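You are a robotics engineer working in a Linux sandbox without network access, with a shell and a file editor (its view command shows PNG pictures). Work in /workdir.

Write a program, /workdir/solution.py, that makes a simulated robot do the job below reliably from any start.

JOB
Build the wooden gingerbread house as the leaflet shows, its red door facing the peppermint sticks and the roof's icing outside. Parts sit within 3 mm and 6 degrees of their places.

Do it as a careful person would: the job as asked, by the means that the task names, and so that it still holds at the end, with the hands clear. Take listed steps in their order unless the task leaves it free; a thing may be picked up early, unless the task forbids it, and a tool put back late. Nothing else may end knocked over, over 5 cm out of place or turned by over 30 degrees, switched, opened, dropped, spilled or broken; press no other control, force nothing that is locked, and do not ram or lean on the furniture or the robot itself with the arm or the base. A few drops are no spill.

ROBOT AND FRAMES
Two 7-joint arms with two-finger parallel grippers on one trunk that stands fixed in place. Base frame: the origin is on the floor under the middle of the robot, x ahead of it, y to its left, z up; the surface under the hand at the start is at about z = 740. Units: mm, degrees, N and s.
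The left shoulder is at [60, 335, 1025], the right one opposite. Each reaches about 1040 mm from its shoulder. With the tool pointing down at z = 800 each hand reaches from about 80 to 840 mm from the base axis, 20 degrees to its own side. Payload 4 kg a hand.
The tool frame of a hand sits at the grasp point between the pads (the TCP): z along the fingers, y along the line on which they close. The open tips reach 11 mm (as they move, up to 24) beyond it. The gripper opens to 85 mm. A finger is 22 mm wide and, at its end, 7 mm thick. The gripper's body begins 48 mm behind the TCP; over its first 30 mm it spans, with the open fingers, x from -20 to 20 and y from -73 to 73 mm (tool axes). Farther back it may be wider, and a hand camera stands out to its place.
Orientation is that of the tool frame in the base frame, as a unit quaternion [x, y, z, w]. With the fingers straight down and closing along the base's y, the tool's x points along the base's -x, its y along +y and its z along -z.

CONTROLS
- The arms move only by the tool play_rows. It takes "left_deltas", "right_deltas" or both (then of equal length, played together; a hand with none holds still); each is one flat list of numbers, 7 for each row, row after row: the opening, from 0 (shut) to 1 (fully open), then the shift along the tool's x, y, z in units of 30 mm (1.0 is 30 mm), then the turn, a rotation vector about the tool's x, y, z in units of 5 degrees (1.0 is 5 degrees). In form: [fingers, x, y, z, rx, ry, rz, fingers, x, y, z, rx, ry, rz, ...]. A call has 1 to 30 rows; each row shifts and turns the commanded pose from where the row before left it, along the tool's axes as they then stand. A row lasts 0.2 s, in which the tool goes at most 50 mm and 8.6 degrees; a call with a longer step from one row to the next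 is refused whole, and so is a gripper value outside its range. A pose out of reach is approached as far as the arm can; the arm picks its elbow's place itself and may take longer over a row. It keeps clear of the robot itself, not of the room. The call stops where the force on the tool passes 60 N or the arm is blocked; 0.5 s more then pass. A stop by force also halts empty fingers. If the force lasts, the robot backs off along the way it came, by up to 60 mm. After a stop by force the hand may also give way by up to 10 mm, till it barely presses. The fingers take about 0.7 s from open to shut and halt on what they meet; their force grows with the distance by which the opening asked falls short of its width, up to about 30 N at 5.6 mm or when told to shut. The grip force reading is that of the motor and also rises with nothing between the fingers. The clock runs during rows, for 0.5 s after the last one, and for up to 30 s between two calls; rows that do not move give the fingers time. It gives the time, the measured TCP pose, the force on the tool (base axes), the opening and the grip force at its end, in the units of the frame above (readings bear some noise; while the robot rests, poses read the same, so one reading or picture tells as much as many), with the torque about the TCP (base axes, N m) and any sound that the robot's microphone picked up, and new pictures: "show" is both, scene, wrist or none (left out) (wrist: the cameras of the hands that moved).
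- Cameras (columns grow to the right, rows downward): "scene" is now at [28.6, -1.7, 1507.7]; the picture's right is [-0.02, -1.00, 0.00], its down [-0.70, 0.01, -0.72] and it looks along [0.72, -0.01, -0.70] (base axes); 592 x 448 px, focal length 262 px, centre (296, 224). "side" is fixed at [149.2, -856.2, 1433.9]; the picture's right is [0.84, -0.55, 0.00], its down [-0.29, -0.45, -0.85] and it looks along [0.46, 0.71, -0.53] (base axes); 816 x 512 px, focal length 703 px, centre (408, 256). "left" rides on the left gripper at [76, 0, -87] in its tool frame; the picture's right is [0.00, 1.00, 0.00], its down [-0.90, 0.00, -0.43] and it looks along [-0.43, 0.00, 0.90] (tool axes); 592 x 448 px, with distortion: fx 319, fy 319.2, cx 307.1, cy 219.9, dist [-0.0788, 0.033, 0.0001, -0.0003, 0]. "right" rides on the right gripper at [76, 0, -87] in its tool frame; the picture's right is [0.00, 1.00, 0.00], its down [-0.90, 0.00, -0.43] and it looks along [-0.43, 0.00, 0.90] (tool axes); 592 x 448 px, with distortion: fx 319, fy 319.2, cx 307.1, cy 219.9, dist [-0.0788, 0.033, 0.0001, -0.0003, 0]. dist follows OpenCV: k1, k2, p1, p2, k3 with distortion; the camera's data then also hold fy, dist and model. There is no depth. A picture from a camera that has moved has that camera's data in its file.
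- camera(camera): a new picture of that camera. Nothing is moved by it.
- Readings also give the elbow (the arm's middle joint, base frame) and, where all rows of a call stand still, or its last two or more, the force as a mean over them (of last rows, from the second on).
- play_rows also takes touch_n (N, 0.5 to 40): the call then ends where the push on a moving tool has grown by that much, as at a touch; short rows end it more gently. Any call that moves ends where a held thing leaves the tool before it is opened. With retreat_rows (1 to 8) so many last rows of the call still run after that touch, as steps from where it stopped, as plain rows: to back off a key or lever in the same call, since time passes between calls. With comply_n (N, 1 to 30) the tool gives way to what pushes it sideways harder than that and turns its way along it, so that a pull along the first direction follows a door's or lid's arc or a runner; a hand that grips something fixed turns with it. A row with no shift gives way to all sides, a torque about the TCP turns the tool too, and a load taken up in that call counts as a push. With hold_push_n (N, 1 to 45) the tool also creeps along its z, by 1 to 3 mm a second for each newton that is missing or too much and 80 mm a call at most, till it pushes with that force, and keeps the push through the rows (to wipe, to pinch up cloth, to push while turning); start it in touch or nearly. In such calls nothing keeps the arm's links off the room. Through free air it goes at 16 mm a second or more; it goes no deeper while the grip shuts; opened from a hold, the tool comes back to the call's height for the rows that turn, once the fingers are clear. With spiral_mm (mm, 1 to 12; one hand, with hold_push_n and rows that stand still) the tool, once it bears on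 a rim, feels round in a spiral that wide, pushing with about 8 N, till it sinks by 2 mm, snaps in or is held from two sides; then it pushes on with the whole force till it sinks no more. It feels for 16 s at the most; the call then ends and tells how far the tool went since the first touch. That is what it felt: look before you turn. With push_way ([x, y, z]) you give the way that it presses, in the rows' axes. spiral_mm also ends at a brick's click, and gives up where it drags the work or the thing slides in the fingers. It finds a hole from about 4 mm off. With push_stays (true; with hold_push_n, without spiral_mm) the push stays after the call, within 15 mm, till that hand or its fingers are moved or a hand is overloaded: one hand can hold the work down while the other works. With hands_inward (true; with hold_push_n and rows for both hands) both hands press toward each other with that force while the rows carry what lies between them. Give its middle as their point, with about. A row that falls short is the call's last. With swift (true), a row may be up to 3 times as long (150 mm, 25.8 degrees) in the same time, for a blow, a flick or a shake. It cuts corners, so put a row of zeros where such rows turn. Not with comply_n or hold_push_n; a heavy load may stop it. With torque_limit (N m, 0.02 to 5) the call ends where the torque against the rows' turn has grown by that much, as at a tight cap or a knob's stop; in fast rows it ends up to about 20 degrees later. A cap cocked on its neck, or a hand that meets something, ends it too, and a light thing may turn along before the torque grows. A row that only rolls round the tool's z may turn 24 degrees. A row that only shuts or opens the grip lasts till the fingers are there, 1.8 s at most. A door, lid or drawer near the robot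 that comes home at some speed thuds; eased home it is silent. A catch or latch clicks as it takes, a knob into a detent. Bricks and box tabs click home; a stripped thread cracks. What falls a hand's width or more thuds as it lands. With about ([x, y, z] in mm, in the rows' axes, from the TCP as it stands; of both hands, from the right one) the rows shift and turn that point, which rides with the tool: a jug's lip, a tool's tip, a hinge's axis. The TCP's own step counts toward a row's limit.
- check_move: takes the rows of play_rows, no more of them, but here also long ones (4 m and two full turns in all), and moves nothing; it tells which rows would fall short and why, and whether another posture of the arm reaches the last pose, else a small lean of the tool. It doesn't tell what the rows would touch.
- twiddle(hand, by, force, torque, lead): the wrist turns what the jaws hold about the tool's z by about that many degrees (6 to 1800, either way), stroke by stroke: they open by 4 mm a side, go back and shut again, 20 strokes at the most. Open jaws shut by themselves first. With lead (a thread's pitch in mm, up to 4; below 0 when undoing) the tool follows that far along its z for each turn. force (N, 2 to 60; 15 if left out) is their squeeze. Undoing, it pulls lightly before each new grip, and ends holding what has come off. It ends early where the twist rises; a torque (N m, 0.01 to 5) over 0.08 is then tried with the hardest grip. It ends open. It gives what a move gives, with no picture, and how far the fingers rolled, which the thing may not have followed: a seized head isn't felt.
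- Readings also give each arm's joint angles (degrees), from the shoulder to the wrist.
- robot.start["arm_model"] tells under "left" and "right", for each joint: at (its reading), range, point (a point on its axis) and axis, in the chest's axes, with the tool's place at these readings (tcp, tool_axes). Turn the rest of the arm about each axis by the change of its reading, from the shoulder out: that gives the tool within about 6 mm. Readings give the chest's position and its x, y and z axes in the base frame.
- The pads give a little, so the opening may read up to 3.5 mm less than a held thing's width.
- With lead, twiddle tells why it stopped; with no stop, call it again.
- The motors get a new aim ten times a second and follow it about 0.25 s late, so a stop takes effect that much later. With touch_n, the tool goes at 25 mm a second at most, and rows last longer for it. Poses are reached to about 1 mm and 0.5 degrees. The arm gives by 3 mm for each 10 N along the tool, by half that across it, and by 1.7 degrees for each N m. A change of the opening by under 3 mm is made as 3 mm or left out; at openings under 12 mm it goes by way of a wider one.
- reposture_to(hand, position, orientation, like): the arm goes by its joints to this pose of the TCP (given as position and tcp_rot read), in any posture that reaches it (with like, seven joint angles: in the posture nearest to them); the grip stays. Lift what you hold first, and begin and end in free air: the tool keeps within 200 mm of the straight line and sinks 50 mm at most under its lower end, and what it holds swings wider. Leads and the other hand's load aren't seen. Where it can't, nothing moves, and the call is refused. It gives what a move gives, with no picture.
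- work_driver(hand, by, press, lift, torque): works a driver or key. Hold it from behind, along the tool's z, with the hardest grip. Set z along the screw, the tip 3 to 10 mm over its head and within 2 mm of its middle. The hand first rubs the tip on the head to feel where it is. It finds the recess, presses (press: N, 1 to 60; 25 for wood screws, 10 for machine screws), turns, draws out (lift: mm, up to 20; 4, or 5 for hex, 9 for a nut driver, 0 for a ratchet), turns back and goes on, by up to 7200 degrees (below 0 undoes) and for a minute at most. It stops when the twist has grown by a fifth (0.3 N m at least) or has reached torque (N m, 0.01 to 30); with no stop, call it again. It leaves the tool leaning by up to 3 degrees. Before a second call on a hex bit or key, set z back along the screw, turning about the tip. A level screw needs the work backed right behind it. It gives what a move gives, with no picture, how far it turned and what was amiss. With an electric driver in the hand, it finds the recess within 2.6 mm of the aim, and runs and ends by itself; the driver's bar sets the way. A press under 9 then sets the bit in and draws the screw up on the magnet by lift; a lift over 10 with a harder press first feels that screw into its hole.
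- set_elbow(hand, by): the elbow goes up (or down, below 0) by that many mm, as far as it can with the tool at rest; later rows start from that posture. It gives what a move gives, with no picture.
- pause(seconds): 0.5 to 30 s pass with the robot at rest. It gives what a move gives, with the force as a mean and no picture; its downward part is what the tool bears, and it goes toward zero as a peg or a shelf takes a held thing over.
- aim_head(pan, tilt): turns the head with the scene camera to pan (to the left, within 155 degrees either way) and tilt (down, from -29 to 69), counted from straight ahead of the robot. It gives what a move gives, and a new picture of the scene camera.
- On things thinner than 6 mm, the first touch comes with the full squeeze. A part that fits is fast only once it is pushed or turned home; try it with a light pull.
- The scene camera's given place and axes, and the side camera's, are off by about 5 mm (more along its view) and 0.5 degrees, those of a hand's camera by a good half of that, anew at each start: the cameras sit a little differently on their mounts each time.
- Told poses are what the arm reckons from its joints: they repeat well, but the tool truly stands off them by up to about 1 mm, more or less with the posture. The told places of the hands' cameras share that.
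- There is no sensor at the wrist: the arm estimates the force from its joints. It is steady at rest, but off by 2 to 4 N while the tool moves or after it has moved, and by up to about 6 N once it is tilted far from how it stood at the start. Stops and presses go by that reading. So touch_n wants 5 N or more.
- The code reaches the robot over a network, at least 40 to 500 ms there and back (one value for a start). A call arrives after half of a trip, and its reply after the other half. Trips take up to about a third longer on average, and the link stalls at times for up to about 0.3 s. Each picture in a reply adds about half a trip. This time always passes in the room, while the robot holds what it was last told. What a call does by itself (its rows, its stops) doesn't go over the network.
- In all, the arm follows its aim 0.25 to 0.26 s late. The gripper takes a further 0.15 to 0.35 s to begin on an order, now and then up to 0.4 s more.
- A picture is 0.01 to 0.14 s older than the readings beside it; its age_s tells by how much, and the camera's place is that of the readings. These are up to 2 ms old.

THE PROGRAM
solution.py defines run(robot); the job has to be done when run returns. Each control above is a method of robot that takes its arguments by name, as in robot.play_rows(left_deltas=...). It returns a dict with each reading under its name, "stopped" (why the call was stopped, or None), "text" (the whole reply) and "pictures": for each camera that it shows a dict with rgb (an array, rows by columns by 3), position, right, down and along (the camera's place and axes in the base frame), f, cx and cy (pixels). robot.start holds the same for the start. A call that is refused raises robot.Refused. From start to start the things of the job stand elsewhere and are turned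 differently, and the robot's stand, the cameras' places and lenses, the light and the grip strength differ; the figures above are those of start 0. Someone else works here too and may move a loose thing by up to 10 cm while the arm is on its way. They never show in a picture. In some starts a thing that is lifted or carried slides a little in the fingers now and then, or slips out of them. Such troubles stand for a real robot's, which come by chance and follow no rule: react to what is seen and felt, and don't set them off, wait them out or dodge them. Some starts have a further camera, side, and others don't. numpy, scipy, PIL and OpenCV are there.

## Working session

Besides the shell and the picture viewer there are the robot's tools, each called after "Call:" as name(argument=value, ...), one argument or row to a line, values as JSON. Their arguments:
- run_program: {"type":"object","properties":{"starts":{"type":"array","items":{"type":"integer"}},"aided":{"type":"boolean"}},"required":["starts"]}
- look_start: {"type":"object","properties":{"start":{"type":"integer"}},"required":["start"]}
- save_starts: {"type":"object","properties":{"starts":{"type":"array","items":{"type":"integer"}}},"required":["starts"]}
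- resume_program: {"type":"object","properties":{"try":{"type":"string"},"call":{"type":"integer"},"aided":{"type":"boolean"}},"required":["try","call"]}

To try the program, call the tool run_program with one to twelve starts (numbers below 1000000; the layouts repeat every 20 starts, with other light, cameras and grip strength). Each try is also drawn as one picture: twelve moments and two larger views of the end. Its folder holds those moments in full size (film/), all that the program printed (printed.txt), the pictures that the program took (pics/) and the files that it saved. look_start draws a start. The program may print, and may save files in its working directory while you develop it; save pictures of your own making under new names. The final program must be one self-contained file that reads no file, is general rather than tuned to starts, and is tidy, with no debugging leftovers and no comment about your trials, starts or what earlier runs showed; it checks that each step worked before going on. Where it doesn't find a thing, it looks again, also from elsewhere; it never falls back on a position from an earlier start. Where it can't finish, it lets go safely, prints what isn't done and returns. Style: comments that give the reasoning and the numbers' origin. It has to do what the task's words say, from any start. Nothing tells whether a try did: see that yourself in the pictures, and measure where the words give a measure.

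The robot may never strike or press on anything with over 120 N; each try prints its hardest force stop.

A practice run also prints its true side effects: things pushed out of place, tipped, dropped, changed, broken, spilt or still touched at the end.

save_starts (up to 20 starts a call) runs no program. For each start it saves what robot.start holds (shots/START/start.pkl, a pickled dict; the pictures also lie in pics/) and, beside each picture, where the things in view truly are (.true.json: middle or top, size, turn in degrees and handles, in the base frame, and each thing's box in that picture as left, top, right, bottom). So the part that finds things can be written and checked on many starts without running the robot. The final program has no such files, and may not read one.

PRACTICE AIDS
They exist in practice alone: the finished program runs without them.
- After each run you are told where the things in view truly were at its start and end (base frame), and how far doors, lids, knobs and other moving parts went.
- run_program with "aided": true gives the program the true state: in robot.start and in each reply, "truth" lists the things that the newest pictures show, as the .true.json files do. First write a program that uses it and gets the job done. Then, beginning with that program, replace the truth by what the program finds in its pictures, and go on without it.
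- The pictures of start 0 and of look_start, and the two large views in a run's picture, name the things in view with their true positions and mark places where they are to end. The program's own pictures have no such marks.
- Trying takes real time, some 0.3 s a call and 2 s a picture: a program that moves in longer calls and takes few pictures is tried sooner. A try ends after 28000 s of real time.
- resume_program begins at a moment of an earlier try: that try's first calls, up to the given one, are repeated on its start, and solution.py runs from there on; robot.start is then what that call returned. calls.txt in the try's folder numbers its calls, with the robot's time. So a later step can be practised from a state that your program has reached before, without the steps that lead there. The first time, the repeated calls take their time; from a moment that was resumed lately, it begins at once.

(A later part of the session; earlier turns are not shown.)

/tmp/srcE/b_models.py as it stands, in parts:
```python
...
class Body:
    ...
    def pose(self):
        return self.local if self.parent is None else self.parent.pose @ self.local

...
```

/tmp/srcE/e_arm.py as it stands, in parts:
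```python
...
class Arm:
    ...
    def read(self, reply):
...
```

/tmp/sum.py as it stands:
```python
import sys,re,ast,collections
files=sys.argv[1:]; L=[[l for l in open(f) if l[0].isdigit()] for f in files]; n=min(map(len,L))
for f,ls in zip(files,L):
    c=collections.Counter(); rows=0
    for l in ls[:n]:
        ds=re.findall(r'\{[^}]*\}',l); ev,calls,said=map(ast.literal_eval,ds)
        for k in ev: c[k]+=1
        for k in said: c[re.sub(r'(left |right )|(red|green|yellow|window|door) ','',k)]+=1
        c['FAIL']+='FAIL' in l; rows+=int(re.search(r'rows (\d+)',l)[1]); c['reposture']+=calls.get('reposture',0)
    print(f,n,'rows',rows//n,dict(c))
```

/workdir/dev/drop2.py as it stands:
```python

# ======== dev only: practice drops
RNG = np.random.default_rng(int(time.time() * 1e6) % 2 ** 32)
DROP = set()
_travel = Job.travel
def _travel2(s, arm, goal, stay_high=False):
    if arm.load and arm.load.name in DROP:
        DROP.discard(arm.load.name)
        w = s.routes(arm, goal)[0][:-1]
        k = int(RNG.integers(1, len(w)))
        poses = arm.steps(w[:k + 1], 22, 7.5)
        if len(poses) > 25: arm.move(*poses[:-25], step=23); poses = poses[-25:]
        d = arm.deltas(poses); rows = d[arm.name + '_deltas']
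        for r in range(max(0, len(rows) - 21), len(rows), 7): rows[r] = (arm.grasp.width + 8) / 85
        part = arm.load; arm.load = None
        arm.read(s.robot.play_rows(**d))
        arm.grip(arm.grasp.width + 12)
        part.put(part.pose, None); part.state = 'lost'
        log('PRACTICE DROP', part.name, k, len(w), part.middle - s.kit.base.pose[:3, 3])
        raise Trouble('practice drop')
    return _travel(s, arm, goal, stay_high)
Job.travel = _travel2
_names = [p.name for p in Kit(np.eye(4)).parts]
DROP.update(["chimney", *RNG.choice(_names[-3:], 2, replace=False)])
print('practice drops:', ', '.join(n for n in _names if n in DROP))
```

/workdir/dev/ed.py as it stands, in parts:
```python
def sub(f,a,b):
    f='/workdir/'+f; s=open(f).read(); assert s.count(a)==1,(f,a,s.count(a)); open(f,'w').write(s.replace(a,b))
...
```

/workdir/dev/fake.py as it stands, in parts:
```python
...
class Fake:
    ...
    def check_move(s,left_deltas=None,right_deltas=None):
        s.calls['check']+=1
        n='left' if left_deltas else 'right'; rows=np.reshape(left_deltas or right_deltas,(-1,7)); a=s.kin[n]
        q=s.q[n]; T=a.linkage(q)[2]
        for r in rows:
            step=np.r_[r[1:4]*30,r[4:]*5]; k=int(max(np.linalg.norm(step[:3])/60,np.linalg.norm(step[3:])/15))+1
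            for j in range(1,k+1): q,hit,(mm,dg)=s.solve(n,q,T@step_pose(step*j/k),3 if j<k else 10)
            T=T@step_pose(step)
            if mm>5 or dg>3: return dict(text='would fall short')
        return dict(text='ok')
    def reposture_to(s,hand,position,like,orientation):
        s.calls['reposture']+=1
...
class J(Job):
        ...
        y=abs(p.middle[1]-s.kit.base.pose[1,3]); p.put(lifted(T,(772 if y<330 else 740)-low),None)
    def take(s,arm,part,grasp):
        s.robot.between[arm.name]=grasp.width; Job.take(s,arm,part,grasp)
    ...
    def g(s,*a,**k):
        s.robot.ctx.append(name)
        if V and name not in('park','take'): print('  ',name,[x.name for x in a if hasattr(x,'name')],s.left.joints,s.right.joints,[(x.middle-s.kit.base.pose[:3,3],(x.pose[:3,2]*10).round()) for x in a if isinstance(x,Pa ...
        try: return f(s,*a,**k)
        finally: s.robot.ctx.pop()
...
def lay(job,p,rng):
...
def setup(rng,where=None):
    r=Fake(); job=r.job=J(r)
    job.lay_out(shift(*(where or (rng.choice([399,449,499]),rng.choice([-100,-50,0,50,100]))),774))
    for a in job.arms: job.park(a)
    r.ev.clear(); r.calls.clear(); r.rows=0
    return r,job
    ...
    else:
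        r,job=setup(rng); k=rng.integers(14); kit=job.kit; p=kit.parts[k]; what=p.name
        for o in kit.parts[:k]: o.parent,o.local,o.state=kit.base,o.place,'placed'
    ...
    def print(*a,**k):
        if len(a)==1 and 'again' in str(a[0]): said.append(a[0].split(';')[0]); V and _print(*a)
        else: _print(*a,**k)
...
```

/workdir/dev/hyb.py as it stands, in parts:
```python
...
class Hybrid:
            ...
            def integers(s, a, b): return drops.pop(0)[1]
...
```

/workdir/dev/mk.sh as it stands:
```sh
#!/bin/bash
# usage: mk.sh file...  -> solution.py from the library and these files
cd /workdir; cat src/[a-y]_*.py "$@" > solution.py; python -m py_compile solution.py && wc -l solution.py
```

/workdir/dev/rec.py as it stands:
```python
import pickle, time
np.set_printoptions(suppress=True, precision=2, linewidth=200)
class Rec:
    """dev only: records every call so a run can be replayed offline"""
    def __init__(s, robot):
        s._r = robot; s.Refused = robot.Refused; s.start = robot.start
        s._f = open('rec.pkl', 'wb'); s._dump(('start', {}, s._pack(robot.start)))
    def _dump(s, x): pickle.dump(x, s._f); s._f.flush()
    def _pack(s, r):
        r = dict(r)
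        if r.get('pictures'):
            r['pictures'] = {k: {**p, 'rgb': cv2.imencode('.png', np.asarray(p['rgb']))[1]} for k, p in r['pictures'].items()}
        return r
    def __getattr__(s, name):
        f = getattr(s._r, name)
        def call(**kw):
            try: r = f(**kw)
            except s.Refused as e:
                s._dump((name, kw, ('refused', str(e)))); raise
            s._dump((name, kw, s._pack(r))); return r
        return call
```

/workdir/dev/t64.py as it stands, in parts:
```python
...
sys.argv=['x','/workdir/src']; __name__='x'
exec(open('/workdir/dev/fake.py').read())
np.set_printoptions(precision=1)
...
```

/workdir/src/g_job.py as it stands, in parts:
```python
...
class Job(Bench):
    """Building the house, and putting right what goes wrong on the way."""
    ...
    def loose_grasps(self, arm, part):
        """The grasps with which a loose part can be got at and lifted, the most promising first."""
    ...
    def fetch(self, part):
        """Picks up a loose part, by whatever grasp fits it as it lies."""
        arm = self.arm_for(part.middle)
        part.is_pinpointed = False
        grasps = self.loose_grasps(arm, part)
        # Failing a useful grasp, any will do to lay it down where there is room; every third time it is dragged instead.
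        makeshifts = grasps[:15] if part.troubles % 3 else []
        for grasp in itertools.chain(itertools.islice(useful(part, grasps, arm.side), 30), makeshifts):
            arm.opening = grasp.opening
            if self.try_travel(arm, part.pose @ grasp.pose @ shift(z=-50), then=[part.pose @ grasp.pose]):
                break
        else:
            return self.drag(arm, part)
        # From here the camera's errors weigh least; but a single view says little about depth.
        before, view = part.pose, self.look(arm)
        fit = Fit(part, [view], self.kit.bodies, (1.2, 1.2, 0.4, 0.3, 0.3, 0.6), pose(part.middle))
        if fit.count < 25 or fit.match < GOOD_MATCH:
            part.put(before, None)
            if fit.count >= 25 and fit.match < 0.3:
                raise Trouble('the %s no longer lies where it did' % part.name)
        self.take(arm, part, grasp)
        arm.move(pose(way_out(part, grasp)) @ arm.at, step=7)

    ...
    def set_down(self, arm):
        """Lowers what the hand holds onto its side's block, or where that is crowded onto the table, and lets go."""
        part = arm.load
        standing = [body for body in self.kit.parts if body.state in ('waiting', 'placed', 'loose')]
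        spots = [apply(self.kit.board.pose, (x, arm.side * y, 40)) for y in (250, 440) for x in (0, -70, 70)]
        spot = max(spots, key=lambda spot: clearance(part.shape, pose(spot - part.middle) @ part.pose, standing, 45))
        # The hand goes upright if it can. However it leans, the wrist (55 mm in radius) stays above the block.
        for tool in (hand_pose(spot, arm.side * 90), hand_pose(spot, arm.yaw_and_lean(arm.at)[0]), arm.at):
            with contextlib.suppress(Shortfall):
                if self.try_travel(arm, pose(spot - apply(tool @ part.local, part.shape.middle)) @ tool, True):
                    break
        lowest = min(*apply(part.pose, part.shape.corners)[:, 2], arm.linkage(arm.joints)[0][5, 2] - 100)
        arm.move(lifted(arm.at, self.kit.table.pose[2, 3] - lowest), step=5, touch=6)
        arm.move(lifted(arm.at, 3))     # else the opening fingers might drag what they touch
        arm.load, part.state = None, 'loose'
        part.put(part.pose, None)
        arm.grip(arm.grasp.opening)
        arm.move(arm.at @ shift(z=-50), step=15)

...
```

```bash
cd /workdir; cat > /tmp/ins.py <<'E'
s=open('/workdir/dev/fake.py').read()
s=s.replace("            if mm>5 or dg>3: return dict(text='would fall short')","            if mm>5 or dg>3:\n                if V: print('        check short',n,'/'.join(s.ctx),q,round(mm),round(dg))\n                return dict(text='would fall short')")
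s=s.replace("    def take(s,arm,part,grasp):","    def loose_grasps(s,arm,p):\n        g=Job.loose_grasps(s,arm,p)\n        if V and 'drag' not in s.robot.ctx: print('      grasps',len(g),[(x.width,x.for_placing) for x in g[:3]],sum(x.for_placing for x in g))\n        return g\n    def take(s,arm,part,grasp):",1)
open('/workdir/dev/fake.py','w').write(s)
E
python /tmp/ins.py; V=1 TO=45 python -u dev/fake.py /tmp/srcE 181 182 2>&1 | cut -c1-200 | grep -A4 '  fetch' | head -24
```

```text
   fetch ['yellow gumdrop'] [ -8.  52. -22.  69.  14.  82. -13.] [-23.  34. -54.  80.  27.  80.  59.] [(array([ 21., 254.,   9.]), array([ 8., -1.,  5.]))] 1s
      grasps 32 [(21, True), (21, True), (21.5, False)] 2
        not at ease left fetch now [ -8.  52. -22.  69.  14.  82. -13.] exc 32 j2 45.0 j6 82.0 gap 164 goal [539. 302. 801.] -4
        not at ease left fetch now [ -8.  52. -22.  69.  14.  82. -13.] exc 29 j2 45.0 j6 82.0 gap 197 goal [539. 303. 800.] -17
        not at ease left fetch now [ -8.  52. -22.  69.  14.  82. -13.] exc 32 j2 45.0 j6 82.0 gap 164 goal [539. 302. 801.] -4
--
   fetch ['yellow gumdrop'] [-36.  35. -57. 126.  74.  34. 104.] [-23.  34. -54.  80.  27.  80.  59.] [(array([ 10., 250.,   9.]), array([-0., -8.,  5.]))] 22s
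      grasps 30 [(21.5, False), (21.5, False), (21.5, False)] 0
   hand_over ['left'] [-24.  43. -41. 103.  33.  47.  57.] [-23.  34. -54.  80.  27.  80.  59.] [] 41s
   set_down ['left'] [-24.  43. -41. 103.  33.  47.  57.] [-23.  34. -54.  80.  27.  80.  59.] [] 42s
the yellow gumdrop had to be laid down another way round; trying again
--
   fetch ['yellow gumdrop'] [-31.  31. -49. 126.  70.  28. 108.] [-23.  34. -54.  80.  27.  80.  59.] [(array([ 10., 250.,   9.]), array([-0., -8.,  5.]))] 43s
      grasps 30 [(21.5, False), (21.5, False), (21.5, False)] 0
181 [499.  50.] yellow gumdrop FAIL TIMEOUT {} rows 418 {'check': 20, 'play': 38} {'the yellow gumdrop had to be laid down another way round': 2} 45s
```

```bash
cd /workdir; grep -n "def slotted_block" -A4 src/b_models.py; python - <<'E'
exec(open('/workdir/dev/ed.py').read())
sub(G,'for y in (250, 440) for x in (0, -70, 70)]','for y in (280, 440) for x in (0, -70, 70)]')
sub(G,"# Failing a useful grasp, any will do to lay it down where there is room; every third time it is dragged instead.","# Failing a useful grasp, any will do to lay it down where there is room; each third time it's dragged instead.")
s=open('/workdir/dev/fake.py').read()
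s=s.replace("k=rng.integers(14);","k=rng.integers(14); k=int(rng.choice(eval(os.environ['PART']))) if 'PART' in os.environ else k;")
open('/workdir/dev/fake.py','w').write(s)
E
rm -rf /tmp/srcE; cp -r src /tmp/srcE; awk 'length>120' src/*.py; (PART=11,12,13 TO=200 nohup python dev/fake.py /tmp/srcE 1000 1060 > /tmp/f_Eg.txt 2>&1 &); for s in 181 107 197 4 9 25 82 49 99; do TO=200 python -u dev/fake.py /tmp/srcE $s $((s+1)) 2>&1 | cut -c1-260; done; cut -c1-260 /tmp/f_Eg.txt
```

```text
273:def slotted_block(holes):
274-    return Shape([box('oak', (-125, 125), (-78, 78), (-18, 0))], [Print(2, 0, *(('slot', h) for h in holes))], 2)
275-
276-
277-def link(a, b, thickness, width):
181 [499.  50.] yellow gumdrop ok {} rows 407 {'check': 17, 'play': 39} {'the yellow gumdrop had to be laid down another way round': 1} 24s
107 [399.  50.] yellow gumdrop ok {} rows 434 {'check': 17, 'play': 39} {'the yellow gumdrop had to be laid down another way round': 1} 32s
197 [499. 100.] red gumdrop ok {} rows 399 {'check': 17, 'play': 38} {'the red gumdrop had to be laid down another way round': 1} 26s
4 [499. 100.] yellow gumdrop ok {} rows 475 {'check': 21, 'play': 51, 'elbow': 1} {'the yellow gumdrop had to be laid down another way round': 1} 21s
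9 [449. 100.] green gumdrop ok {} rows 473 {'check': 21, 'play': 52, 'elbow': 2} {'the green gumdrop had to be laid down another way round': 1} 12s
25 [ 449. -100.] red gumdrop ok {} rows 443 {'check': 17, 'play': 40} {'the red gumdrop had to be laid down another way round': 1} 25s
82 [499. 100.] left tree ok {} rows 497 {'check': 20, 'play': 45} {'the left tree had to be moved clear': 1} 5s
49 [399. -50.] red gumdrop ok {} rows 488 {'check': 25, 'play': 55, 'elbow': 1} {'the red gumdrop had to be moved clear': 1} 42s
99 [499.   0.] right tree ok {} rows 716 {'check': 29, 'play': 59} {'the right tree had to be moved clear': 2} 9s
1000 [399.   0.] yellow gumdrop ok {'shoulder': 1} rows 345 {'check': 14, 'play': 33, 'reposture': 1} {} 8s
1001 [499.  50.] red gumdrop ok {} rows 365 {'check': 20, 'play': 44} {} 9s
1002 [449. -50.] yellow gumdrop ok {} rows 343 {'check': 13, 'play': 34, 'elbow': 1} {} 9s
1003 [ 399. -100.] red gumdrop ok {} rows 506 {'check': 20, 'play': 46, 'elbow': 2, 'reposture': 1} {'the red gumdrop had to be moved clear': 1} 26s
1004 [ 499. -100.] red gumdrop ok {} rows 199 {'check': 9, 'play': 22, 'elbow': 2} {} 4s
1005 [ 449. -100.] green gumdrop ok {} rows 306 {'check': 13, 'play': 35, 'elbow': 2} {} 8s
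1006 [449. -50.] yellow gumdrop ok {} rows 290 {'check': 13, 'play': 32} {} 7s
1007 [ 399. -100.] green gumdrop ok {} rows 365 {'check': 14, 'play': 36, 'elbow': 1, 'reposture': 1} {} 7s
1008 [ 449. -100.] green gumdrop ok {} rows 326 {'check': 13, 'play': 33, 'elbow': 1} {} 5s
1009 [ 499. -100.] red gumdrop ok {} rows 310 {'check': 13, 'play': 32} {} 7s
1010 [ 499. -100.] yellow gumdrop ok {} rows 328 {'check': 13, 'play': 34, 'elbow': 1} {} 7s
1011 [399. -50.] yellow gumdrop ok {} rows 319 {'check': 13, 'play': 33, 'elbow': 1} {} 6s
1012 [499. -50.] green gumdrop ok {} rows 476 {'check': 21, 'play': 49} {'the green gumdrop had to be laid down another way round': 1} 21s
1013 [399.  50.] red gumdrop ok {} rows 364 {'check': 13, 'play': 33} {} 8s
1014 [449.   0.] yellow gumdrop ok {} rows 415 {'check': 17, 'play': 39} {'the yellow gumdrop had to be laid down another way round': 1} 26s
1015 [449. -50.] yellow gumdrop ok {'shoulder': 1} rows 351 {'check': 14, 'play': 34, 'reposture': 1} {} 9s
1016 [449. -50.] yellow gumdrop ok {} rows 331 {'check': 13, 'play': 33, 'elbow': 1} {} 8s
1017 [499. 100.] green gumdrop ok {} rows 407 {'check': 17, 'play': 44} {} 7s
1018 [499.   0.] yellow gumdrop FAIL the yellow gumdrop gave trouble too often {} rows 1020 {'reposture': 16, 'check': 60, 'play': 60} {'the right hand finds nowhere to look from': 16} 7s
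```

```bash
cd /workdir; PART=11,12,13 V=1 TO=45 python -u dev/fake.py /tmp/srcE 1018 1019 2>&1 | cut -c1-200 | head -12; cat > /tmp/q.py <<'E'
import sys
sys.argv=['x','/workdir/src']; __name__='x'
exec(open('/workdir/dev/fake.py').read())
rng=np.random.default_rng(1018); r,job=setup(rng); k=rng.integers(14); k=int(rng.choice((11,12,13))); kit=job.kit; p=kit.parts[k]
for o in kit.parts[:k]: o.parent,o.local,o.state=kit.base,o.place,'placed'
p.state='lost'; lay(job,p,rng); print(p.middle-kit.base.pose[:3,3])
E
python /tmp/q.py; grep -n "def snow_base" -A12 src/b_models.py
```

```text
   close_views ['right', 'yellow gumdrop'] [-30.  33. -55.  81.  27.  79.  64.] [-30.  33. -55.  81.  27.  79.  64.] [] 1s
the right hand finds nowhere to look from; trying again
   inspect [] [-30.  33. -55.  81.  27.  79.  64.] [-30.  33. -55.  81.  27.  79.  64.] [] 1s
        not at ease right inspect now [ 24.  47. -47.  52.  32.  91.  31.] exc 18 j2 47.0 j6 91.0 gap 295 goal [583.   0. 941.] 180
   close_views ['right', 'yellow gumdrop'] [-30.  33. -55.  81.  27.  79.  64.] [ 22.  43. -27.  63.  19.  78. -47.] [] 1s
the right hand finds nowhere to look from; trying again
   inspect [] [-30.  33. -55.  81.  27.  79.  64.] [ 22.  43. -27.  63.  19.  78. -47.] [] 1s
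        not at ease right inspect now [ 24.  47. -47.  52.  32.  91.  31.] exc 18 j2 47.0 j6 91.0 gap 295 goal [583.   0. 941.] 180
   close_views ['right', 'yellow gumdrop'] [-30.  33. -55.  81.  27.  79.  64.] [ 22.  43. -27.  63.  19.  78. -47.] [] 2s
the right hand finds nowhere to look from; trying again
   inspect [] [-30.  33. -55.  81.  27.  79.  64.] [ 22.  43. -27.  63.  19.  78. -47.] [] 2s
        not at ease right inspect now [ 24.  47. -47.  52.  32.  91.  31.] exc 18 j2 47.0 j6 91.0 gap 295 goal [583.   0. 941.] 180
[ 20. -10.  17.]
263:def snow_base():
264-    """Each hole is 0.8 mm wider than what goes into it."""
265-    holes = [slot(75, 0, 6.8, 60.8), slot(-15, 0, 6.8, 60.8), circle(-80, 0, 4.4)]
266-    for side in (1, -1):
267-        holes += [slot(30, 50 * side, 44.8, 6.8), slot(-22, 98 * side, 6.8, 16.8),
268-                  circle(-47, 32 * side, 6.4), circle(-76, 80 * side, 4.4)]
269-    # It is 20 mm thick, but the lowest 2 mm are lost in shadow.
270-    return Shape([box('snow', (-100, 100), (-125, 125), (-18, 0))], [Print(2, 0, *(('hole', h) for h in holes))], 2)
271-
272-
273-def slotted_block(holes):
274-    return Shape([box('oak', (-125, 125), (-78, 78), (-18, 0))], [Print(2, 0, *(('slot', h) for h in holes))], 2)
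275-
```

```bash
cd /workdir; cat > dev/drop3.py <<'E'
E
sed 's/^DROP.update.*/DROP.update([*RNG.choice(_names[:-3], 2, replace=False), *RNG.choice(_names[-3:], 2, replace=False)])/' dev/drop2.py > dev/drop3.py; dev/mk.sh dev/rec.py dev/dbg.py dev/drop3.py
```

```text
2286 solution.py
```

Call:
run_program(
  starts=[119,139,143,160,164,165],
  aided=true,
)

```text
start 119: the program ran to its end; ended at 930 s after 576 calls; force stops 0; side effects: none; picture: runs/043_start119/film.png
truly, at the start (base frame, mm): door gable middle [462.0, 150.0, 825.0], turned -90.0 degrees; window gable middle [514.0, 150.0, 825.0], turned -90.0 degrees; side wall panel middle [414.0, 150.0, 799.0], turned -90.0 degrees; side wall panel middle [364.0, 150.0, 799.0], turned -90.0 degrees; roof panel middle [517.0, -350.0, 801.0], turned -90.0 degrees; roof panel middle [467.0, -350.0, 801.0], turned -90.0 degrees; chimney middle [404.0, -350.0, 792.0], turned -90.0 degrees; fir tree middle [309.0, 190.0, 802.0], turned -90.0 degrees; fir tree middle [309.0, 110.0, 802.0], turned -90.0 degrees; peppermint stick middle [364.0, -295.0, 790.0], turned -90.0 degrees; peppermint stick middle [364.0, -405.0, 790.0], turned -90.0 degrees; red gumdrop middle [309.0, -405.0, 777.0], turned -90.0 degrees; yellow gumdrop middle [309.0, -295.0, 777.0], turned -90.0 degrees; green gumdrop middle [309.0, -350.0, 777.0], turned -90.0 degrees; slotted block middle [409.0, -350.0, 763.0], turned -90.0 degrees; slotted block middle [409.0, 150.0, 763.0], turned -90.0 degrees
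truly, at the end (base frame, mm): door gable middle [382.0, -100.0, 827.0], turned -90.0 degrees; window gable middle [474.0, -100.0, 827.0], turned -90.0 degrees; side wall panel middle [429.0, -150.0, 801.0], turned -180.0 degrees; side wall panel middle [429.0, -50.0, 801.0], turned -180.0 degrees; roof panel middle [429.0, -67.0, 865.0], turned -180.0 degrees; roof panel middle [428.0, -133.0, 865.0], turned 0.0 degrees; chimney middle [429.0, -100.0, 902.0], turned -90.0 degrees; fir tree middle [377.0, -197.0, 804.0], turned -90.0 degrees; fir tree middle [377.0, -1.0, 804.0], turned -90.0 degrees; peppermint stick middle [352.0, -67.0, 792.0], turned 0.0 degrees; peppermint stick middle [352.0, -132.0, 792.0], turned -1.0 degrees; red gumdrop middle [326.0, 59.0, 764.0], turned 134.0 degrees; yellow gumdrop middle [309.0, -295.0, 777.0], turned -90.0 degrees; green gumdrop middle [309.0, -350.0, 777.0], turned -90.0 degrees; slotted block middle [409.0, 150.0, 763.0], turned -90.0 degrees; snow base middle [399.0, -100.0, 764.0], turned -90.0 degrees
practice drops: chimney, right tree, red gumdrop, yellow gumdrop
practice drop; trying again
practice drop; trying again
practice drop; trying again
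the red gumdrop had to be moved clear; trying again
Not finished: 'Arm' object has no attribute 'elbow_gaps'. Not done: red gumdrop, yellow gumdrop, green gumdrop.
CRASH AttributeError("'Arm' object has no attribute 'elbow_gaps'")
time 905 calls 576

start 139: the program ran to its end; ended at 231 s after 145 calls; force stops 0; side effects: house wall0 is still touched; picture: runs/043_start139/film.png
truly, at the start (base frame, mm): door gable middle [462.0, 150.0, 825.0], turned -90.0 degrees; window gable middle [514.0, 150.0, 825.0], turned -90.0 degrees; side wall panel middle [414.0, 150.0, 799.0], turned -90.0 degrees; side wall panel middle [364.0, 150.0, 799.0], turned -90.0 degrees; roof panel middle [517.0, -350.0, 801.0], turned -90.0 degrees; roof panel middle [467.0, -350.0, 801.0], turned -90.0 degrees; chimney middle [404.0, -350.0, 792.0], turned -90.0 degrees; fir tree middle [309.0, 190.0, 802.0], turned -90.0 degrees; fir tree middle [309.0, 110.0, 802.0], turned -90.0 degrees; peppermint stick middle [364.0, -295.0, 790.0], turned -90.0 degrees; peppermint stick middle [364.0, -405.0, 790.0], turned -90.0 degrees; red gumdrop middle [309.0, -405.0, 777.0], turned -90.0 degrees; yellow gumdrop middle [309.0, -295.0, 777.0], turned -90.0 degrees; green gumdrop middle [309.0, -350.0, 777.0], turned -90.0 degrees; snow base middle [399.0, -100.0, 764.0], turned -90.0 degrees; slotted block middle [409.0, 150.0, 763.0], turned -90.0 degrees
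truly, at the end (base frame, mm): door gable middle [383.0, -100.0, 827.0], turned -90.0 degrees; window gable middle [474.0, -100.0, 827.0], turned -90.0 degrees; side wall panel middle [418.0, 65.0, 809.0], turned -129.0 degrees; side wall panel middle [364.0, 150.0, 799.0], turned -91.0 degrees; roof panel middle [517.0, -350.0, 801.0], turned -90.0 degrees; roof panel middle [467.0, -350.0, 801.0], turned -90.0 degrees; chimney middle [404.0, -350.0, 792.0], turned -90.0 degrees; fir tree middle [309.0, 190.0, 802.0], turned -90.0 degrees; fir tree middle [309.0, 110.0, 802.0], turned -90.0 degrees; peppermint stick middle [364.0, -295.0, 790.0], turned -90.0 degrees; peppermint stick middle [364.0, -405.0, 790.0], turned -90.0 degrees; red gumdrop middle [309.0, -405.0, 777.0], turned -90.0 degrees; yellow gumdrop middle [309.0, -295.0, 777.0], turned -90.0 degrees; green gumdrop middle [309.0, -350.0, 777.0], turned -90.0 degrees; slotted block middle [409.0, 150.0, 763.0], turned -90.0 degrees; snow base middle [399.0, -100.0, 764.0], turned -90.0 degrees
practice drops: right wall, left stick, yellow gumdrop, green gumdrop
practice drop; trying again
Not finished: 'Arm' object has no attribute 'elbow_gaps'. Not done: right wall, left wall, right roof panel, left roof panel, chimney, left stick, right stick, left tree, right tree, red gumdrop, yellow gumdrop, green gumdrop.
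CRASH AttributeError("'Arm' object has no attribute 'elbow_gaps'")
time 230 calls 145

start 143: the program ran to its end; ended at 333 s after 181 calls; force stops 0; side effects: none; picture: runs/043_start143/film.png
truly, at the start (base frame, mm): door gable middle [512.0, 350.0, 825.0], turned -90.0 degrees; window gable middle [564.0, 350.0, 825.0], turned -90.0 degrees; side wall panel middle [464.0, 350.0, 799.0], turned -90.0 degrees; side wall panel middle [414.0, 350.0, 799.0], turned -90.0 degrees; roof panel middle [567.0, -150.0, 801.0], turned -90.0 degrees; roof panel middle [517.0, -150.0, 801.0], turned -90.0 degrees; chimney middle [454.0, -150.0, 792.0], turned -90.0 degrees; fir tree middle [359.0, 390.0, 802.0], turned -90.0 degrees; fir tree middle [359.0, 310.0, 802.0], turned -90.0 degrees; peppermint stick middle [414.0, -95.0, 790.0], turned -90.0 degrees; peppermint stick middle [414.0, -205.0, 790.0], turned -90.0 degrees; red gumdrop middle [359.0, -205.0, 777.0], turned -90.0 degrees; yellow gumdrop middle [359.0, -95.0, 777.0], turned -90.0 degrees; green gumdrop middle [359.0, -150.0, 777.0], turned -90.0 degrees; slotted block middle [459.0, -150.0, 763.0], turned -90.0 degrees; slotted block middle [459.0, 350.0, 763.0], turned -90.0 degrees
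truly, at the end (base frame, mm): door gable middle [432.0, 100.0, 827.0], turned -90.0 degrees; window gable middle [524.0, 100.0, 827.0], turned -90.0 degrees; side wall panel middle [479.0, 50.0, 801.0], turned -180.0 degrees; side wall panel middle [458.0, 380.0, 775.0], turned -180.0 degrees; roof panel middle [567.0, -150.0, 801.0], turned -90.0 degrees; roof panel middle [517.0, -150.0, 801.0], turned -90.0 degrees; chimney middle [454.0, -150.0, 792.0], turned -90.0 degrees; fir tree middle [359.0, 390.0, 802.0], turned -90.0 degrees; fir tree middle [359.0, 310.0, 802.0], turned -90.0 degrees; peppermint stick middle [414.0, -95.0, 790.0], turned -90.0 degrees; peppermint stick middle [414.0, -205.0, 790.0], turned -90.0 degrees; red gumdrop middle [359.0, -205.0, 777.0], turned -90.0 degrees; yellow gumdrop middle [359.0, -95.0, 777.0], turned -90.0 degrees; green gumdrop middle [359.0, -150.0, 777.0], turned -90.0 degrees; slotted block middle [459.0, -150.0, 763.0], turned -90.0 degrees; slotted block middle [459.0, 350.0, 763.0], turned -90.0 degrees
practice drops: left wall, chimney, red gumdrop, yellow gumdrop
practice drop; trying again
Not finished: 'Arm' object has no attribute 'elbow_gaps'. Not done: left wall, right roof panel, left roof panel, chimney, left stick, right stick, left tree, right tree, red gumdrop, yellow gumdrop, green gumdrop.
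time 333 calls 181

start 160: the program ran to its end; ended at 1270 s after 837 calls; force stops 0; side effects: none; picture: runs/043_start160/film.png
truly, at the start (base frame, mm): door gable middle [562.0, 250.0, 825.0], turned -90.0 degrees; window gable middle [614.0, 250.0, 825.0], turned -90.0 degrees; side wall panel middle [514.0, 250.0, 799.0], turned -90.0 degrees; side wall panel middle [464.0, 250.0, 799.0], turned -90.0 degrees; roof panel middle [617.0, -250.0, 801.0], turned -90.0 degrees; roof panel middle [567.0, -250.0, 801.0], turned -90.0 degrees; chimney middle [504.0, -250.0, 792.0], turned -90.0 degrees; fir tree middle [409.0, 290.0, 802.0], turned -90.0 degrees; fir tree middle [409.0, 210.0, 802.0], turned -90.0 degrees; peppermint stick middle [464.0, -195.0, 790.0], turned -90.0 degrees; peppermint stick middle [464.0, -305.0, 790.0], turned -90.0 degrees; red gumdrop middle [409.0, -305.0, 777.0], turned -90.0 degrees; yellow gumdrop middle [409.0, -195.0, 777.0], turned -90.0 degrees; green gumdrop middle [409.0, -250.0, 777.0], turned -90.0 degrees; slotted block middle [509.0, 250.0, 763.0], turned -90.0 degrees; slotted block middle [509.0, -250.0, 763.0], turned -90.0 degrees
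truly, at the end (base frame, mm): door gable middle [482.0, 0.0, 827.0], turned -90.0 degrees; window gable middle [574.0, 0.0, 827.0], turned -90.0 degrees; side wall panel middle [529.0, -50.0, 801.0], turned 180.0 degrees; side wall panel middle [529.0, 50.0, 801.0], turned -180.0 degrees; roof panel middle [530.0, 33.0, 865.0], turned -180.0 degrees; roof panel middle [528.0, -33.0, 865.0], turned 0.0 degrees; chimney middle [529.0, 0.0, 902.0], turned 90.0 degrees; fir tree middle [477.0, -98.0, 804.0], turned -90.0 degrees; fir tree middle [477.0, 98.0, 804.0], turned -90.0 degrees; peppermint stick middle [452.0, 32.0, 792.0], turned 119.0 degrees; peppermint stick middle [452.0, -32.0, 792.0], turned 1.0 degrees; red gumdrop middle [423.0, 80.0, 779.0], turned 0.0 degrees; yellow gumdrop middle [419.0, 0.0, 779.0], turned 10.0 degrees; green gumdrop middle [423.0, -80.0, 779.0], turned 15.0 degrees; slotted block middle [509.0, -251.0, 763.0], turned -90.0 degrees; slotted block middle [509.0, 250.0, 763.0], turned -90.0 degrees
practice drops: chimney, left stick, red gumdrop, yellow gumdrop
practice drop; trying again
the chimney had to be laid down another way round; trying again
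practice drop; trying again
the right stick slipped out of the fingers; trying again
practice drop; trying again
practice drop; trying again
The house is built.
time 1270 calls 837

start 164: the program ran to its end; ended at 1036 s after 638 calls; force stops 0; side effects: none; picture: runs/043_start164/film.png
truly, at the start (base frame, mm): door gable middle [462.0, 250.0, 825.0], turned -90.0 degrees; window gable middle [514.0, 250.0, 825.0], turned -90.0 degrees; side wall panel middle [414.0, 250.0, 799.0], turned -90.0 degrees; side wall panel middle [364.0, 250.0, 799.0], turned -90.0 degrees; roof panel middle [517.0, -250.0, 801.0], turned -90.0 degrees; roof panel middle [467.0, -250.0, 801.0], turned -90.0 degrees; chimney middle [404.0, -250.0, 792.0], turned -90.0 degrees; fir tree middle [309.0, 290.0, 802.0], turned -90.0 degrees; fir tree middle [309.0, 210.0, 802.0], turned -90.0 degrees; peppermint stick middle [364.0, -195.0, 790.0], turned -90.0 degrees; peppermint stick middle [364.0, -305.0, 790.0], turned -90.0 degrees; red gumdrop middle [309.0, -305.0, 777.0], turned -90.0 degrees; yellow gumdrop middle [309.0, -195.0, 777.0], turned -90.0 degrees; green gumdrop middle [309.0, -250.0, 777.0], turned -90.0 degrees; slotted block middle [409.0, 250.0, 763.0], turned -90.0 degrees; slotted block middle [409.0, -250.0, 763.0], turned -90.0 degrees
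truly, at the end (base frame, mm): door gable middle [383.0, 0.0, 827.0], turned -90.0 degrees; window gable middle [478.0, 0.0, 827.0], turned -90.0 degrees; side wall panel middle [429.0, -50.0, 801.0], turned -180.0 degrees; side wall panel middle [429.0, 50.0, 801.0], turned -180.0 degrees; roof panel middle [435.0, 33.0, 865.0], turned 180.0 degrees; roof panel middle [437.0, -33.0, 865.0], turned 0.0 degrees; chimney middle [436.0, 0.0, 902.0], turned -90.0 degrees; fir tree middle [413.0, -77.0, 791.0], turned 166.0 degrees; fir tree middle [377.0, 98.0, 804.0], turned -90.0 degrees; peppermint stick middle [352.0, 32.0, 792.0], turned 15.0 degrees; peppermint stick middle [352.0, -32.0, 792.0], turned -2.0 degrees; red gumdrop middle [309.0, -305.0, 777.0], turned -90.0 degrees; yellow gumdrop middle [309.0, -195.0, 777.0], turned -90.0 degrees; green gumdrop middle [309.0, -250.0, 777.0], turned -90.0 degrees; slotted block middle [409.0, 250.0, 763.0], turned -90.0 degrees; slotted block middle [409.0, -250.0, 763.0], turned -90.0 degrees
practice drops: door gable, right tree, yellow gumdrop, green gumdrop
practice drop; trying again
the right stick slipped out of the fingers; trying again
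stopped in row 1 (right hand): the held thing left the tool; the commanded pose is now the measured one; trying again
practice drop; trying again
the right tree had to be moved clear; trying again
Not finished: 'Arm' object has no attribute 'elbow_gaps'. Not done: window gable, right roof panel, left roof panel, chimney, right tree, red gumdrop, yellow gumdrop, green gumdrop.
time 1035 calls 638

start 165: the program ran to its end; ended at 1087 s after 727 calls; force stops 0; side effects: none; picture: runs/043_start165/film.png
truly, at the start (base frame, mm): door gable middle [512.0, 300.0, 825.0], turned -90.0 degrees; window gable middle [564.0, 300.0, 825.0], turned -90.0 degrees; side wall panel middle [464.0, 300.0, 799.0], turned -90.0 degrees; side wall panel middle [414.0, 300.0, 799.0], turned -90.0 degrees; roof panel middle [567.0, -200.0, 801.0], turned -90.0 degrees; roof panel middle [517.0, -200.0, 801.0], turned -90.0 degrees; chimney middle [454.0, -200.0, 792.0], turned -90.0 degrees; fir tree middle [359.0, 340.0, 802.0], turned -90.0 degrees; fir tree middle [359.0, 260.0, 802.0], turned -90.0 degrees; peppermint stick middle [414.0, -145.0, 790.0], turned -90.0 degrees; peppermint stick middle [414.0, -255.0, 790.0], turned -90.0 degrees; red gumdrop middle [359.0, -255.0, 777.0], turned -90.0 degrees; yellow gumdrop middle [359.0, -145.0, 777.0], turned -90.0 degrees; green gumdrop middle [359.0, -200.0, 777.0], turned -90.0 degrees; slotted block middle [459.0, 300.0, 763.0], turned -90.0 degrees; slotted block middle [459.0, -200.0, 763.0], turned -90.0 degrees
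truly, at the end (base frame, mm): door gable middle [432.0, 50.0, 827.0], turned -90.0 degrees; window gable middle [524.0, 50.0, 827.0], turned -90.0 degrees; side wall panel middle [479.0, 0.0, 801.0], turned -180.0 degrees; side wall panel middle [479.0, 100.0, 801.0], turned -180.0 degrees; roof panel middle [480.0, 83.0, 865.0], turned 180.0 degrees; roof panel middle [479.0, 17.0, 865.0], turned 0.0 degrees; chimney middle [479.0, 50.0, 902.0], turned -90.0 degrees; fir tree middle [427.0, -48.0, 804.0], turned -90.0 degrees; fir tree middle [427.0, 148.0, 804.0], turned -90.0 degrees; peppermint stick middle [402.0, 82.0, 792.0], turned 1.0 degrees; peppermint stick middle [402.0, 18.0, 792.0], turned 0.0 degrees; red gumdrop middle [373.0, 131.0, 779.0], turned -30.0 degrees; yellow gumdrop middle [369.0, 50.0, 779.0], turned 23.0 degrees; green gumdrop middle [373.0, -30.0, 779.0], turned 76.0 degrees; slotted block middle [459.0, -200.0, 763.0], turned -90.0 degrees; slotted block middle [458.0, 300.0, 763.0], turned -90.0 degrees
practice drops: right wall, chimney, yellow gumdrop, green gumdrop
practice drop; trying again
practice drop; trying again
practice drop; trying again
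practice drop; trying again
The house is built.
time 1087 calls 727
```

```bash
cd /workdir; grep -n "elbow_gaps" src/*.py dev/dbg.py dev/rec.py dev/drop*.py; sed -n 60,100p dev/dbg.py; python /tmp/sum.py /tmp/f_Eg.txt; grep -v " ok {} \| ok {'shoulder': .} " /tmp/f_Eg.txt | cut -c1-320
```

```text
dev/dbg.py:109:    if len(r) < len(poses) or CTX['n'] > n: log('ELBOW', s.name, len(r), len(poses), 'raised', CTX['n'] - n, 'gaps', s.elbow_gaps(poses)[[0, -1]], s.joints)
    finally: QUIET[0] -= 1
    log('   best', part.name, 'match %.2f n %d' % (f.match, f.count), 'at', part.middle, 'tilt %.0f' % np.degrees(np.arccos(np.clip(part.pose[2, 2], -1, 1))), truth_of(part))
    return f
_take = Job.take
def _take2(s, arm, part, grasp):
    y, l = arm.yaw_and_lean(part.pose @ grasp.pose)
    log('   GRASP', 'w %.0f/%.0f tip %s yaw %.0f lean %s' % (grasp.width, grasp.opening, apply(grasp.pose, (0, 0, finger_tip(grasp.width))).round(), y, l.round()), 'placing' * grasp.for_placing)
    return _take(s, arm, part, grasp)
Job.take = _take2
_job_init = Job.__init__
def _job_init2(s, robot):
    _job_init(s, Rec(robot))
Job.__init__ = _job_init2
_run = run
def run(robot):
    try:
        _run(robot)
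    except Exception as e:
        log('CRASH', traceback.format_exc()); print('CRASH', repr(e)[:200])
    finally:
        print('time %.0f calls %d' % (CTX['t'], CTX['n']))
SAMPLES = []
def _hook(name, kind):
    f = getattr(Job, name)
    def g(s, *a, **k):
        views = f(s, *a, **k)
        part = a[3] if len(a) > 3 else CTX.get('sought')
        if part is not None and sum(o['name'] == part.name for o in SAMPLES) < 4:
            SAMPLES.append(dict(call=CTX['n'], name=part.name, kind='close' if len(a) > 3 else 'far', calls=[v.call for v in views],
                                cal=(a[0].mount, a[0].white, a[0].world), cam=a[0].name,
                                hands=[[(h.pose, w) for h, w in zip(v.hands, v.widths)] for v in views],
                                bodies=[(b.name, b.pose, getattr(b, 'state', None)) for b in (s.kit.board, *s.kit.holders, *s.kit.parts)]))
            pickle.dump(SAMPLES, open('locs2.pkl', 'wb'))
        return views
    setattr(Job, name, g)
_hook('look_round', '')
_look = Job.look
def _look2(s, arm):
    v = _look(s, arm); v.call = CTX['n']; v.widths = [a.width for a in s.arms]; return v
Job.look = _look2
_find = Job.find
/tmp/f_Eg.txt 60 rows 350 {'shoulder': 6, 'FAIL': 2, 'reposture': 27, 'the gumdrop had to be moved clear': 4, 'the gumdrop had to be laid down another way round': 7, 'the hand finds nowhere to look from': 1, 'no finger gets at the gumdrop': 1}
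1018 [499.   0.] yellow gumdrop FAIL the yellow gumdrop gave trouble too often {} rows 1020 {'reposture': 16, 'check': 60, 'play': 60} {'the right hand finds nowhere to look from': 16} 7s
1041 [499. 100.] yellow gumdrop FAIL TIMEOUT {} rows 525 {'check': 30, 'play': 30} {'no finger gets at the yellow gumdrop': 7} 190s
```

```bash
cd /workdir; grep -n "TROUBLE\|PRACTICE\|STOPPED\|SOUND" runs/043_start164/log.txt | cut -c1-200;  grep -n "TROUBLE\|PRACTICE\|STOPPED\|SOUND" runs/043_start160/log.txt | cut -c1-200
```

```text
80:[86 132] PRACTICE DROP door gable 3 12 [ 42.18 181.47 138.16]
81:[86 132] TROUBLE in insert practice drop
414:[355 537] SOUND ['heard: thud']
415:[355 537] TROUBLE in insert the right stick slipped out of the fingers
417:[357 538] STOPPED stopped in row 1 (right hand): the held thing left the tool; the commanded pose is now the measured one
418:[357 538] TROUBLE in find stopped in row 1 (right hand): the held thing left the tool; the commanded pose is now the measured one
569:[479 742] PRACTICE DROP right tree 16 18 [-41.54 -87.44 136.87]
570:[479 742] TROUBLE in insert practice drop
721:[532 871] TROUBLE in drag the right tree had to be moved clear
722:[532 871] TROUBLE in fetch the right tree had to be moved clear
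293:[232 334] PRACTICE DROP chimney 5 13 [  15.5  -146.07   60.13]
294:[232 334] TROUBLE in insert practice drop
348:[283 426] TROUBLE in hand_over the chimney had to be laid down another way round
477:[397 603] PRACTICE DROP left stick 4 15 [ -76.49 -137.34   65.8 ]
478:[397 603] TROUBLE in insert practice drop
605:[510 779] STOPPED stopped in row 7 (right hand): the held thing left the tool; the commanded pose is now the measured one
606:[510 779] TROUBLE in insert the right stick slipped out of the fingers
785:[644 974] PRACTICE DROP red gumdrop 4 17 [ -88.9  -208.82   56.25]
786:[644 974] TROUBLE in insert practice drop
918:[729 1117] PRACTICE DROP yellow gumdrop 11 14 [-91.65 -30.11  37.15]
919:[729 1117] TROUBLE in insert practice drop
```

```bash
cd /workdir; sed -i 's/s.elbow_gaps(poses)\[\[0, -1\]\]/round(s.elbow_gap(s.joints))/' dev/dbg.py; sed -n 560,800p runs/043_start164/log.txt | grep -v "loose_grasps\|^.*   fit" | cut -c1-190 | head -110
```

```text
[471 725] take left right tree
[472 727]    move left   at [307.38 289.21 874.86] err [-0.68 -0.48  0.08] 0.40 w 26.0 q [-33  15 -49 134  18  38  60]
[473 729]    move left 10  at [307.97 289.81 840.26] err [-0.07  0.14  0.48] 0.27 w 26.0 q [-24  21 -41 137  28  30  50]
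[474 730]    move left 10  at [307.87 289.92 829.46] err [-0.16  0.25 -0.32] 0.36 w 26.0 q [-22  22 -39 138  30  28  48]
[475 732]    move left   at [307.87 290.02 829.56] err [0.  0.1 0.1] 0.44 w 6.0 q [-22  22 -38 138  31  28  48]
[476 733]    move left   at [308.18 289.91 849.46] err [ 0.3  -0.11 -0.1 ] 0.11 w 6.0 q [-26  19 -43 136  25  32  53]
[476 733] insert left right tree
[477 735]    move left   at [285.09 202.86 866.25] err [0.04 0.54 0.7 ] 0.25 w 6.0 q [-11  18 -48 134  23  36  36]
[479 742]    move left   at [356.18 -87.52 938.77] err [0.  0.2 0.2] 0.11 w 18.0 q [ 32  39 -40  81  26  70  15]
[479 742] PRACTICE DROP right tree 16 18 [-41.54 -87.44 136.87]
[479 742] TROUBLE in insert practice drop
[479 742] find right tree
[481 746]    move left   at [ 429.46  310.31 1012.74] err [ 1.24  0.91 -1.04] 0.30 w 18.0 q [-33  16 -46 100  12  70  75]
[484 751]    move right   at [216.37 -86.8  936.71] err [ 1.13  0.86 -0.02] 0.15 w 84.8 q [-34 -18 -93 129  -1  40 120]
[488 757]    move right   at [355.94 -17.4  973.62] err [-0.27  0.34 -0.29] 0.36 w 84.8 q [ -92  -38 -105   93  -38   78   82]
[492 763]    move right   at [425.65 -88.14 974.11] err [-0.47 -0.49  0.2 ] 0.28 w 84.8 q [-103  -51  -87   92  -51   91   16]
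[494 764]    best right tree match 0.90 n 205 at [353.44 -66.62 813.42] tilt 14 truth-model [0.56 0.62 1.58] yaw -90.0 tilt 14
[494 764]    best right tree match 0.90 n 206 at [353.43 -66.64 813.4 ] tilt 14 truth-model [0.57 0.64 1.6 ] yaw -90.0 tilt 14
[496 774]    move right   at [ 427.27 -311.03 1012.94] err [ 0.23 -0.43 -0.89] 0.49 w 84.8 q [-126  -23 -105  100  -24   74  116]
[499 783]    move right   at [290.07 -66.33 920.04] err [-0.78  0.31  0.88] 0.32 w 84.8 q [ 15  21 -61 125  50  52  71]
[503 789]    move right   at [353.21 -18.6  987.54] err [-0.22 -0.38 -0.82] 0.20 w 84.8 q [ 15  26 -46  93  20  70  25]
[508 798]    move right   at [354.4  -94.01 883.59] err [ 0.97 -0.42 -0.49] 0.09 w 84.8 q [ 10  19 -17 124 -25  31 -95]
[510 800] look_closely right tree
[510 800]    best right tree match 0.83 n 278 at [352.84 -66.77 814.51] tilt 14 truth-model [1.16 0.77 0.49] yaw -90.0 tilt 14
[510 800]    best right tree match 0.83 n 279 at [352.85 -66.75 814.52] tilt 14 truth-model [1.15 0.75 0.48] yaw -90.0 tilt 14
[510 800]    best right tree match 0.82 n 279 at [352.85 -66.76 814.51] tilt 14 truth-model [1.15 0.76 0.49] yaw -90.0 tilt 14
[510 800]   -> look_closely True
[510 800]   cpu find 10
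[510 800] inspect
[513 812]    move right   at [ 427.51 -310.23 1013.3 ] err [ 0.46  0.37 -0.52] 0.27 w 84.8 q [-19  12 -27 100   6  69  81]
[516 818]    move right   at [313.51  -1.33 939.6 ] err [-0.61 -0.13 -0.28] 0.30 w 84.8 q [ 23  28 -60 112  52  61  72]
[520 824]    move right   at [ 398.22   59.8  1015.07] err [ 0.14 -0.32 -0.05] 0.44 w 84.8 q [ 27  36 -42  71  23  82  24]
[524 830]    move right   at [482.71  -0.99 939.81] err [ 0.67  0.21 -0.07] 0.30 w 84.8 q [ 24  50 -20  54   3  93 -39]
[526 831] verify right window gable
[526 831]   -> verify True
[526 831] verify right door gable
[526 831]   -> verify True
[526 831] verify right right roof panel
[526 831]   -> verify True
[526 831] verify right left roof panel
[526 831]   -> verify True
[526 831] verify right chimney
[526 831]   -> verify True
[526 831] verify right left stick
[526 831]   -> verify True
[526 831] verify right right stick
[526 831]   -> verify True
[526 831] verify right left tree
[526 831]   -> verify True
[526 831]   -> inspect True
[526 831] fetch right tree
[526 831] drag right right tree
[526 831] poke right right tree
[526 831]   -> poke False
[526 831] poke right right tree
[526 831]   -> poke False
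[526 831] poke right right tree
[526 831]   -> poke False
[526 831] poke right right tree
[526 831]   -> poke False
[526 831] poke right right tree
[526 831]   -> poke False
[526 831] poke right right tree
[526 831]   -> poke False
[526 831] poke right right tree
[526 831]   -> poke False
[526 831] poke right right tree
[526 831]   -> poke False
[526 831] poke right right tree
[526 831]   -> poke False
[526 831] poke right right tree
[526 831]   -> poke False
[526 831] poke right right tree
[526 831]   -> poke False
[526 831] poke right right tree
[526 831]   -> poke False
[526 831] poke right right tree
[526 831]   -> poke False
[526 831] poke right right tree
[526 831]   -> poke False
[526 831] poke right right tree
[526 831]   -> poke False
[526 831] poke right right tree
[526 831]   -> poke False
[526 831] poke right right tree
[526 831]   -> poke False
[526 831] poke right right tree
[526 831]   -> poke False
[526 831] poke right right tree
[526 831]   -> poke False
[526 831] poke right right tree
[526 831]   -> poke False
[526 831] poke right right tree
[526 831]   -> poke False
[526 831] poke right right tree
[526 831]   -> poke False
[526 831] poke right right tree
[526 831]   -> poke False
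[526 831] poke right right tree
[526 831]   -> poke False
[526 831] poke right right tree
[526 831]   -> poke False
[526 831] poke right right tree
[526 831]   -> poke False
[526 831] poke right right tree
[526 831]   -> poke False
[526 831] poke right right tree
[526 831]   -> poke False
[526 831] poke right right tree
[526 831]   -> poke False
```

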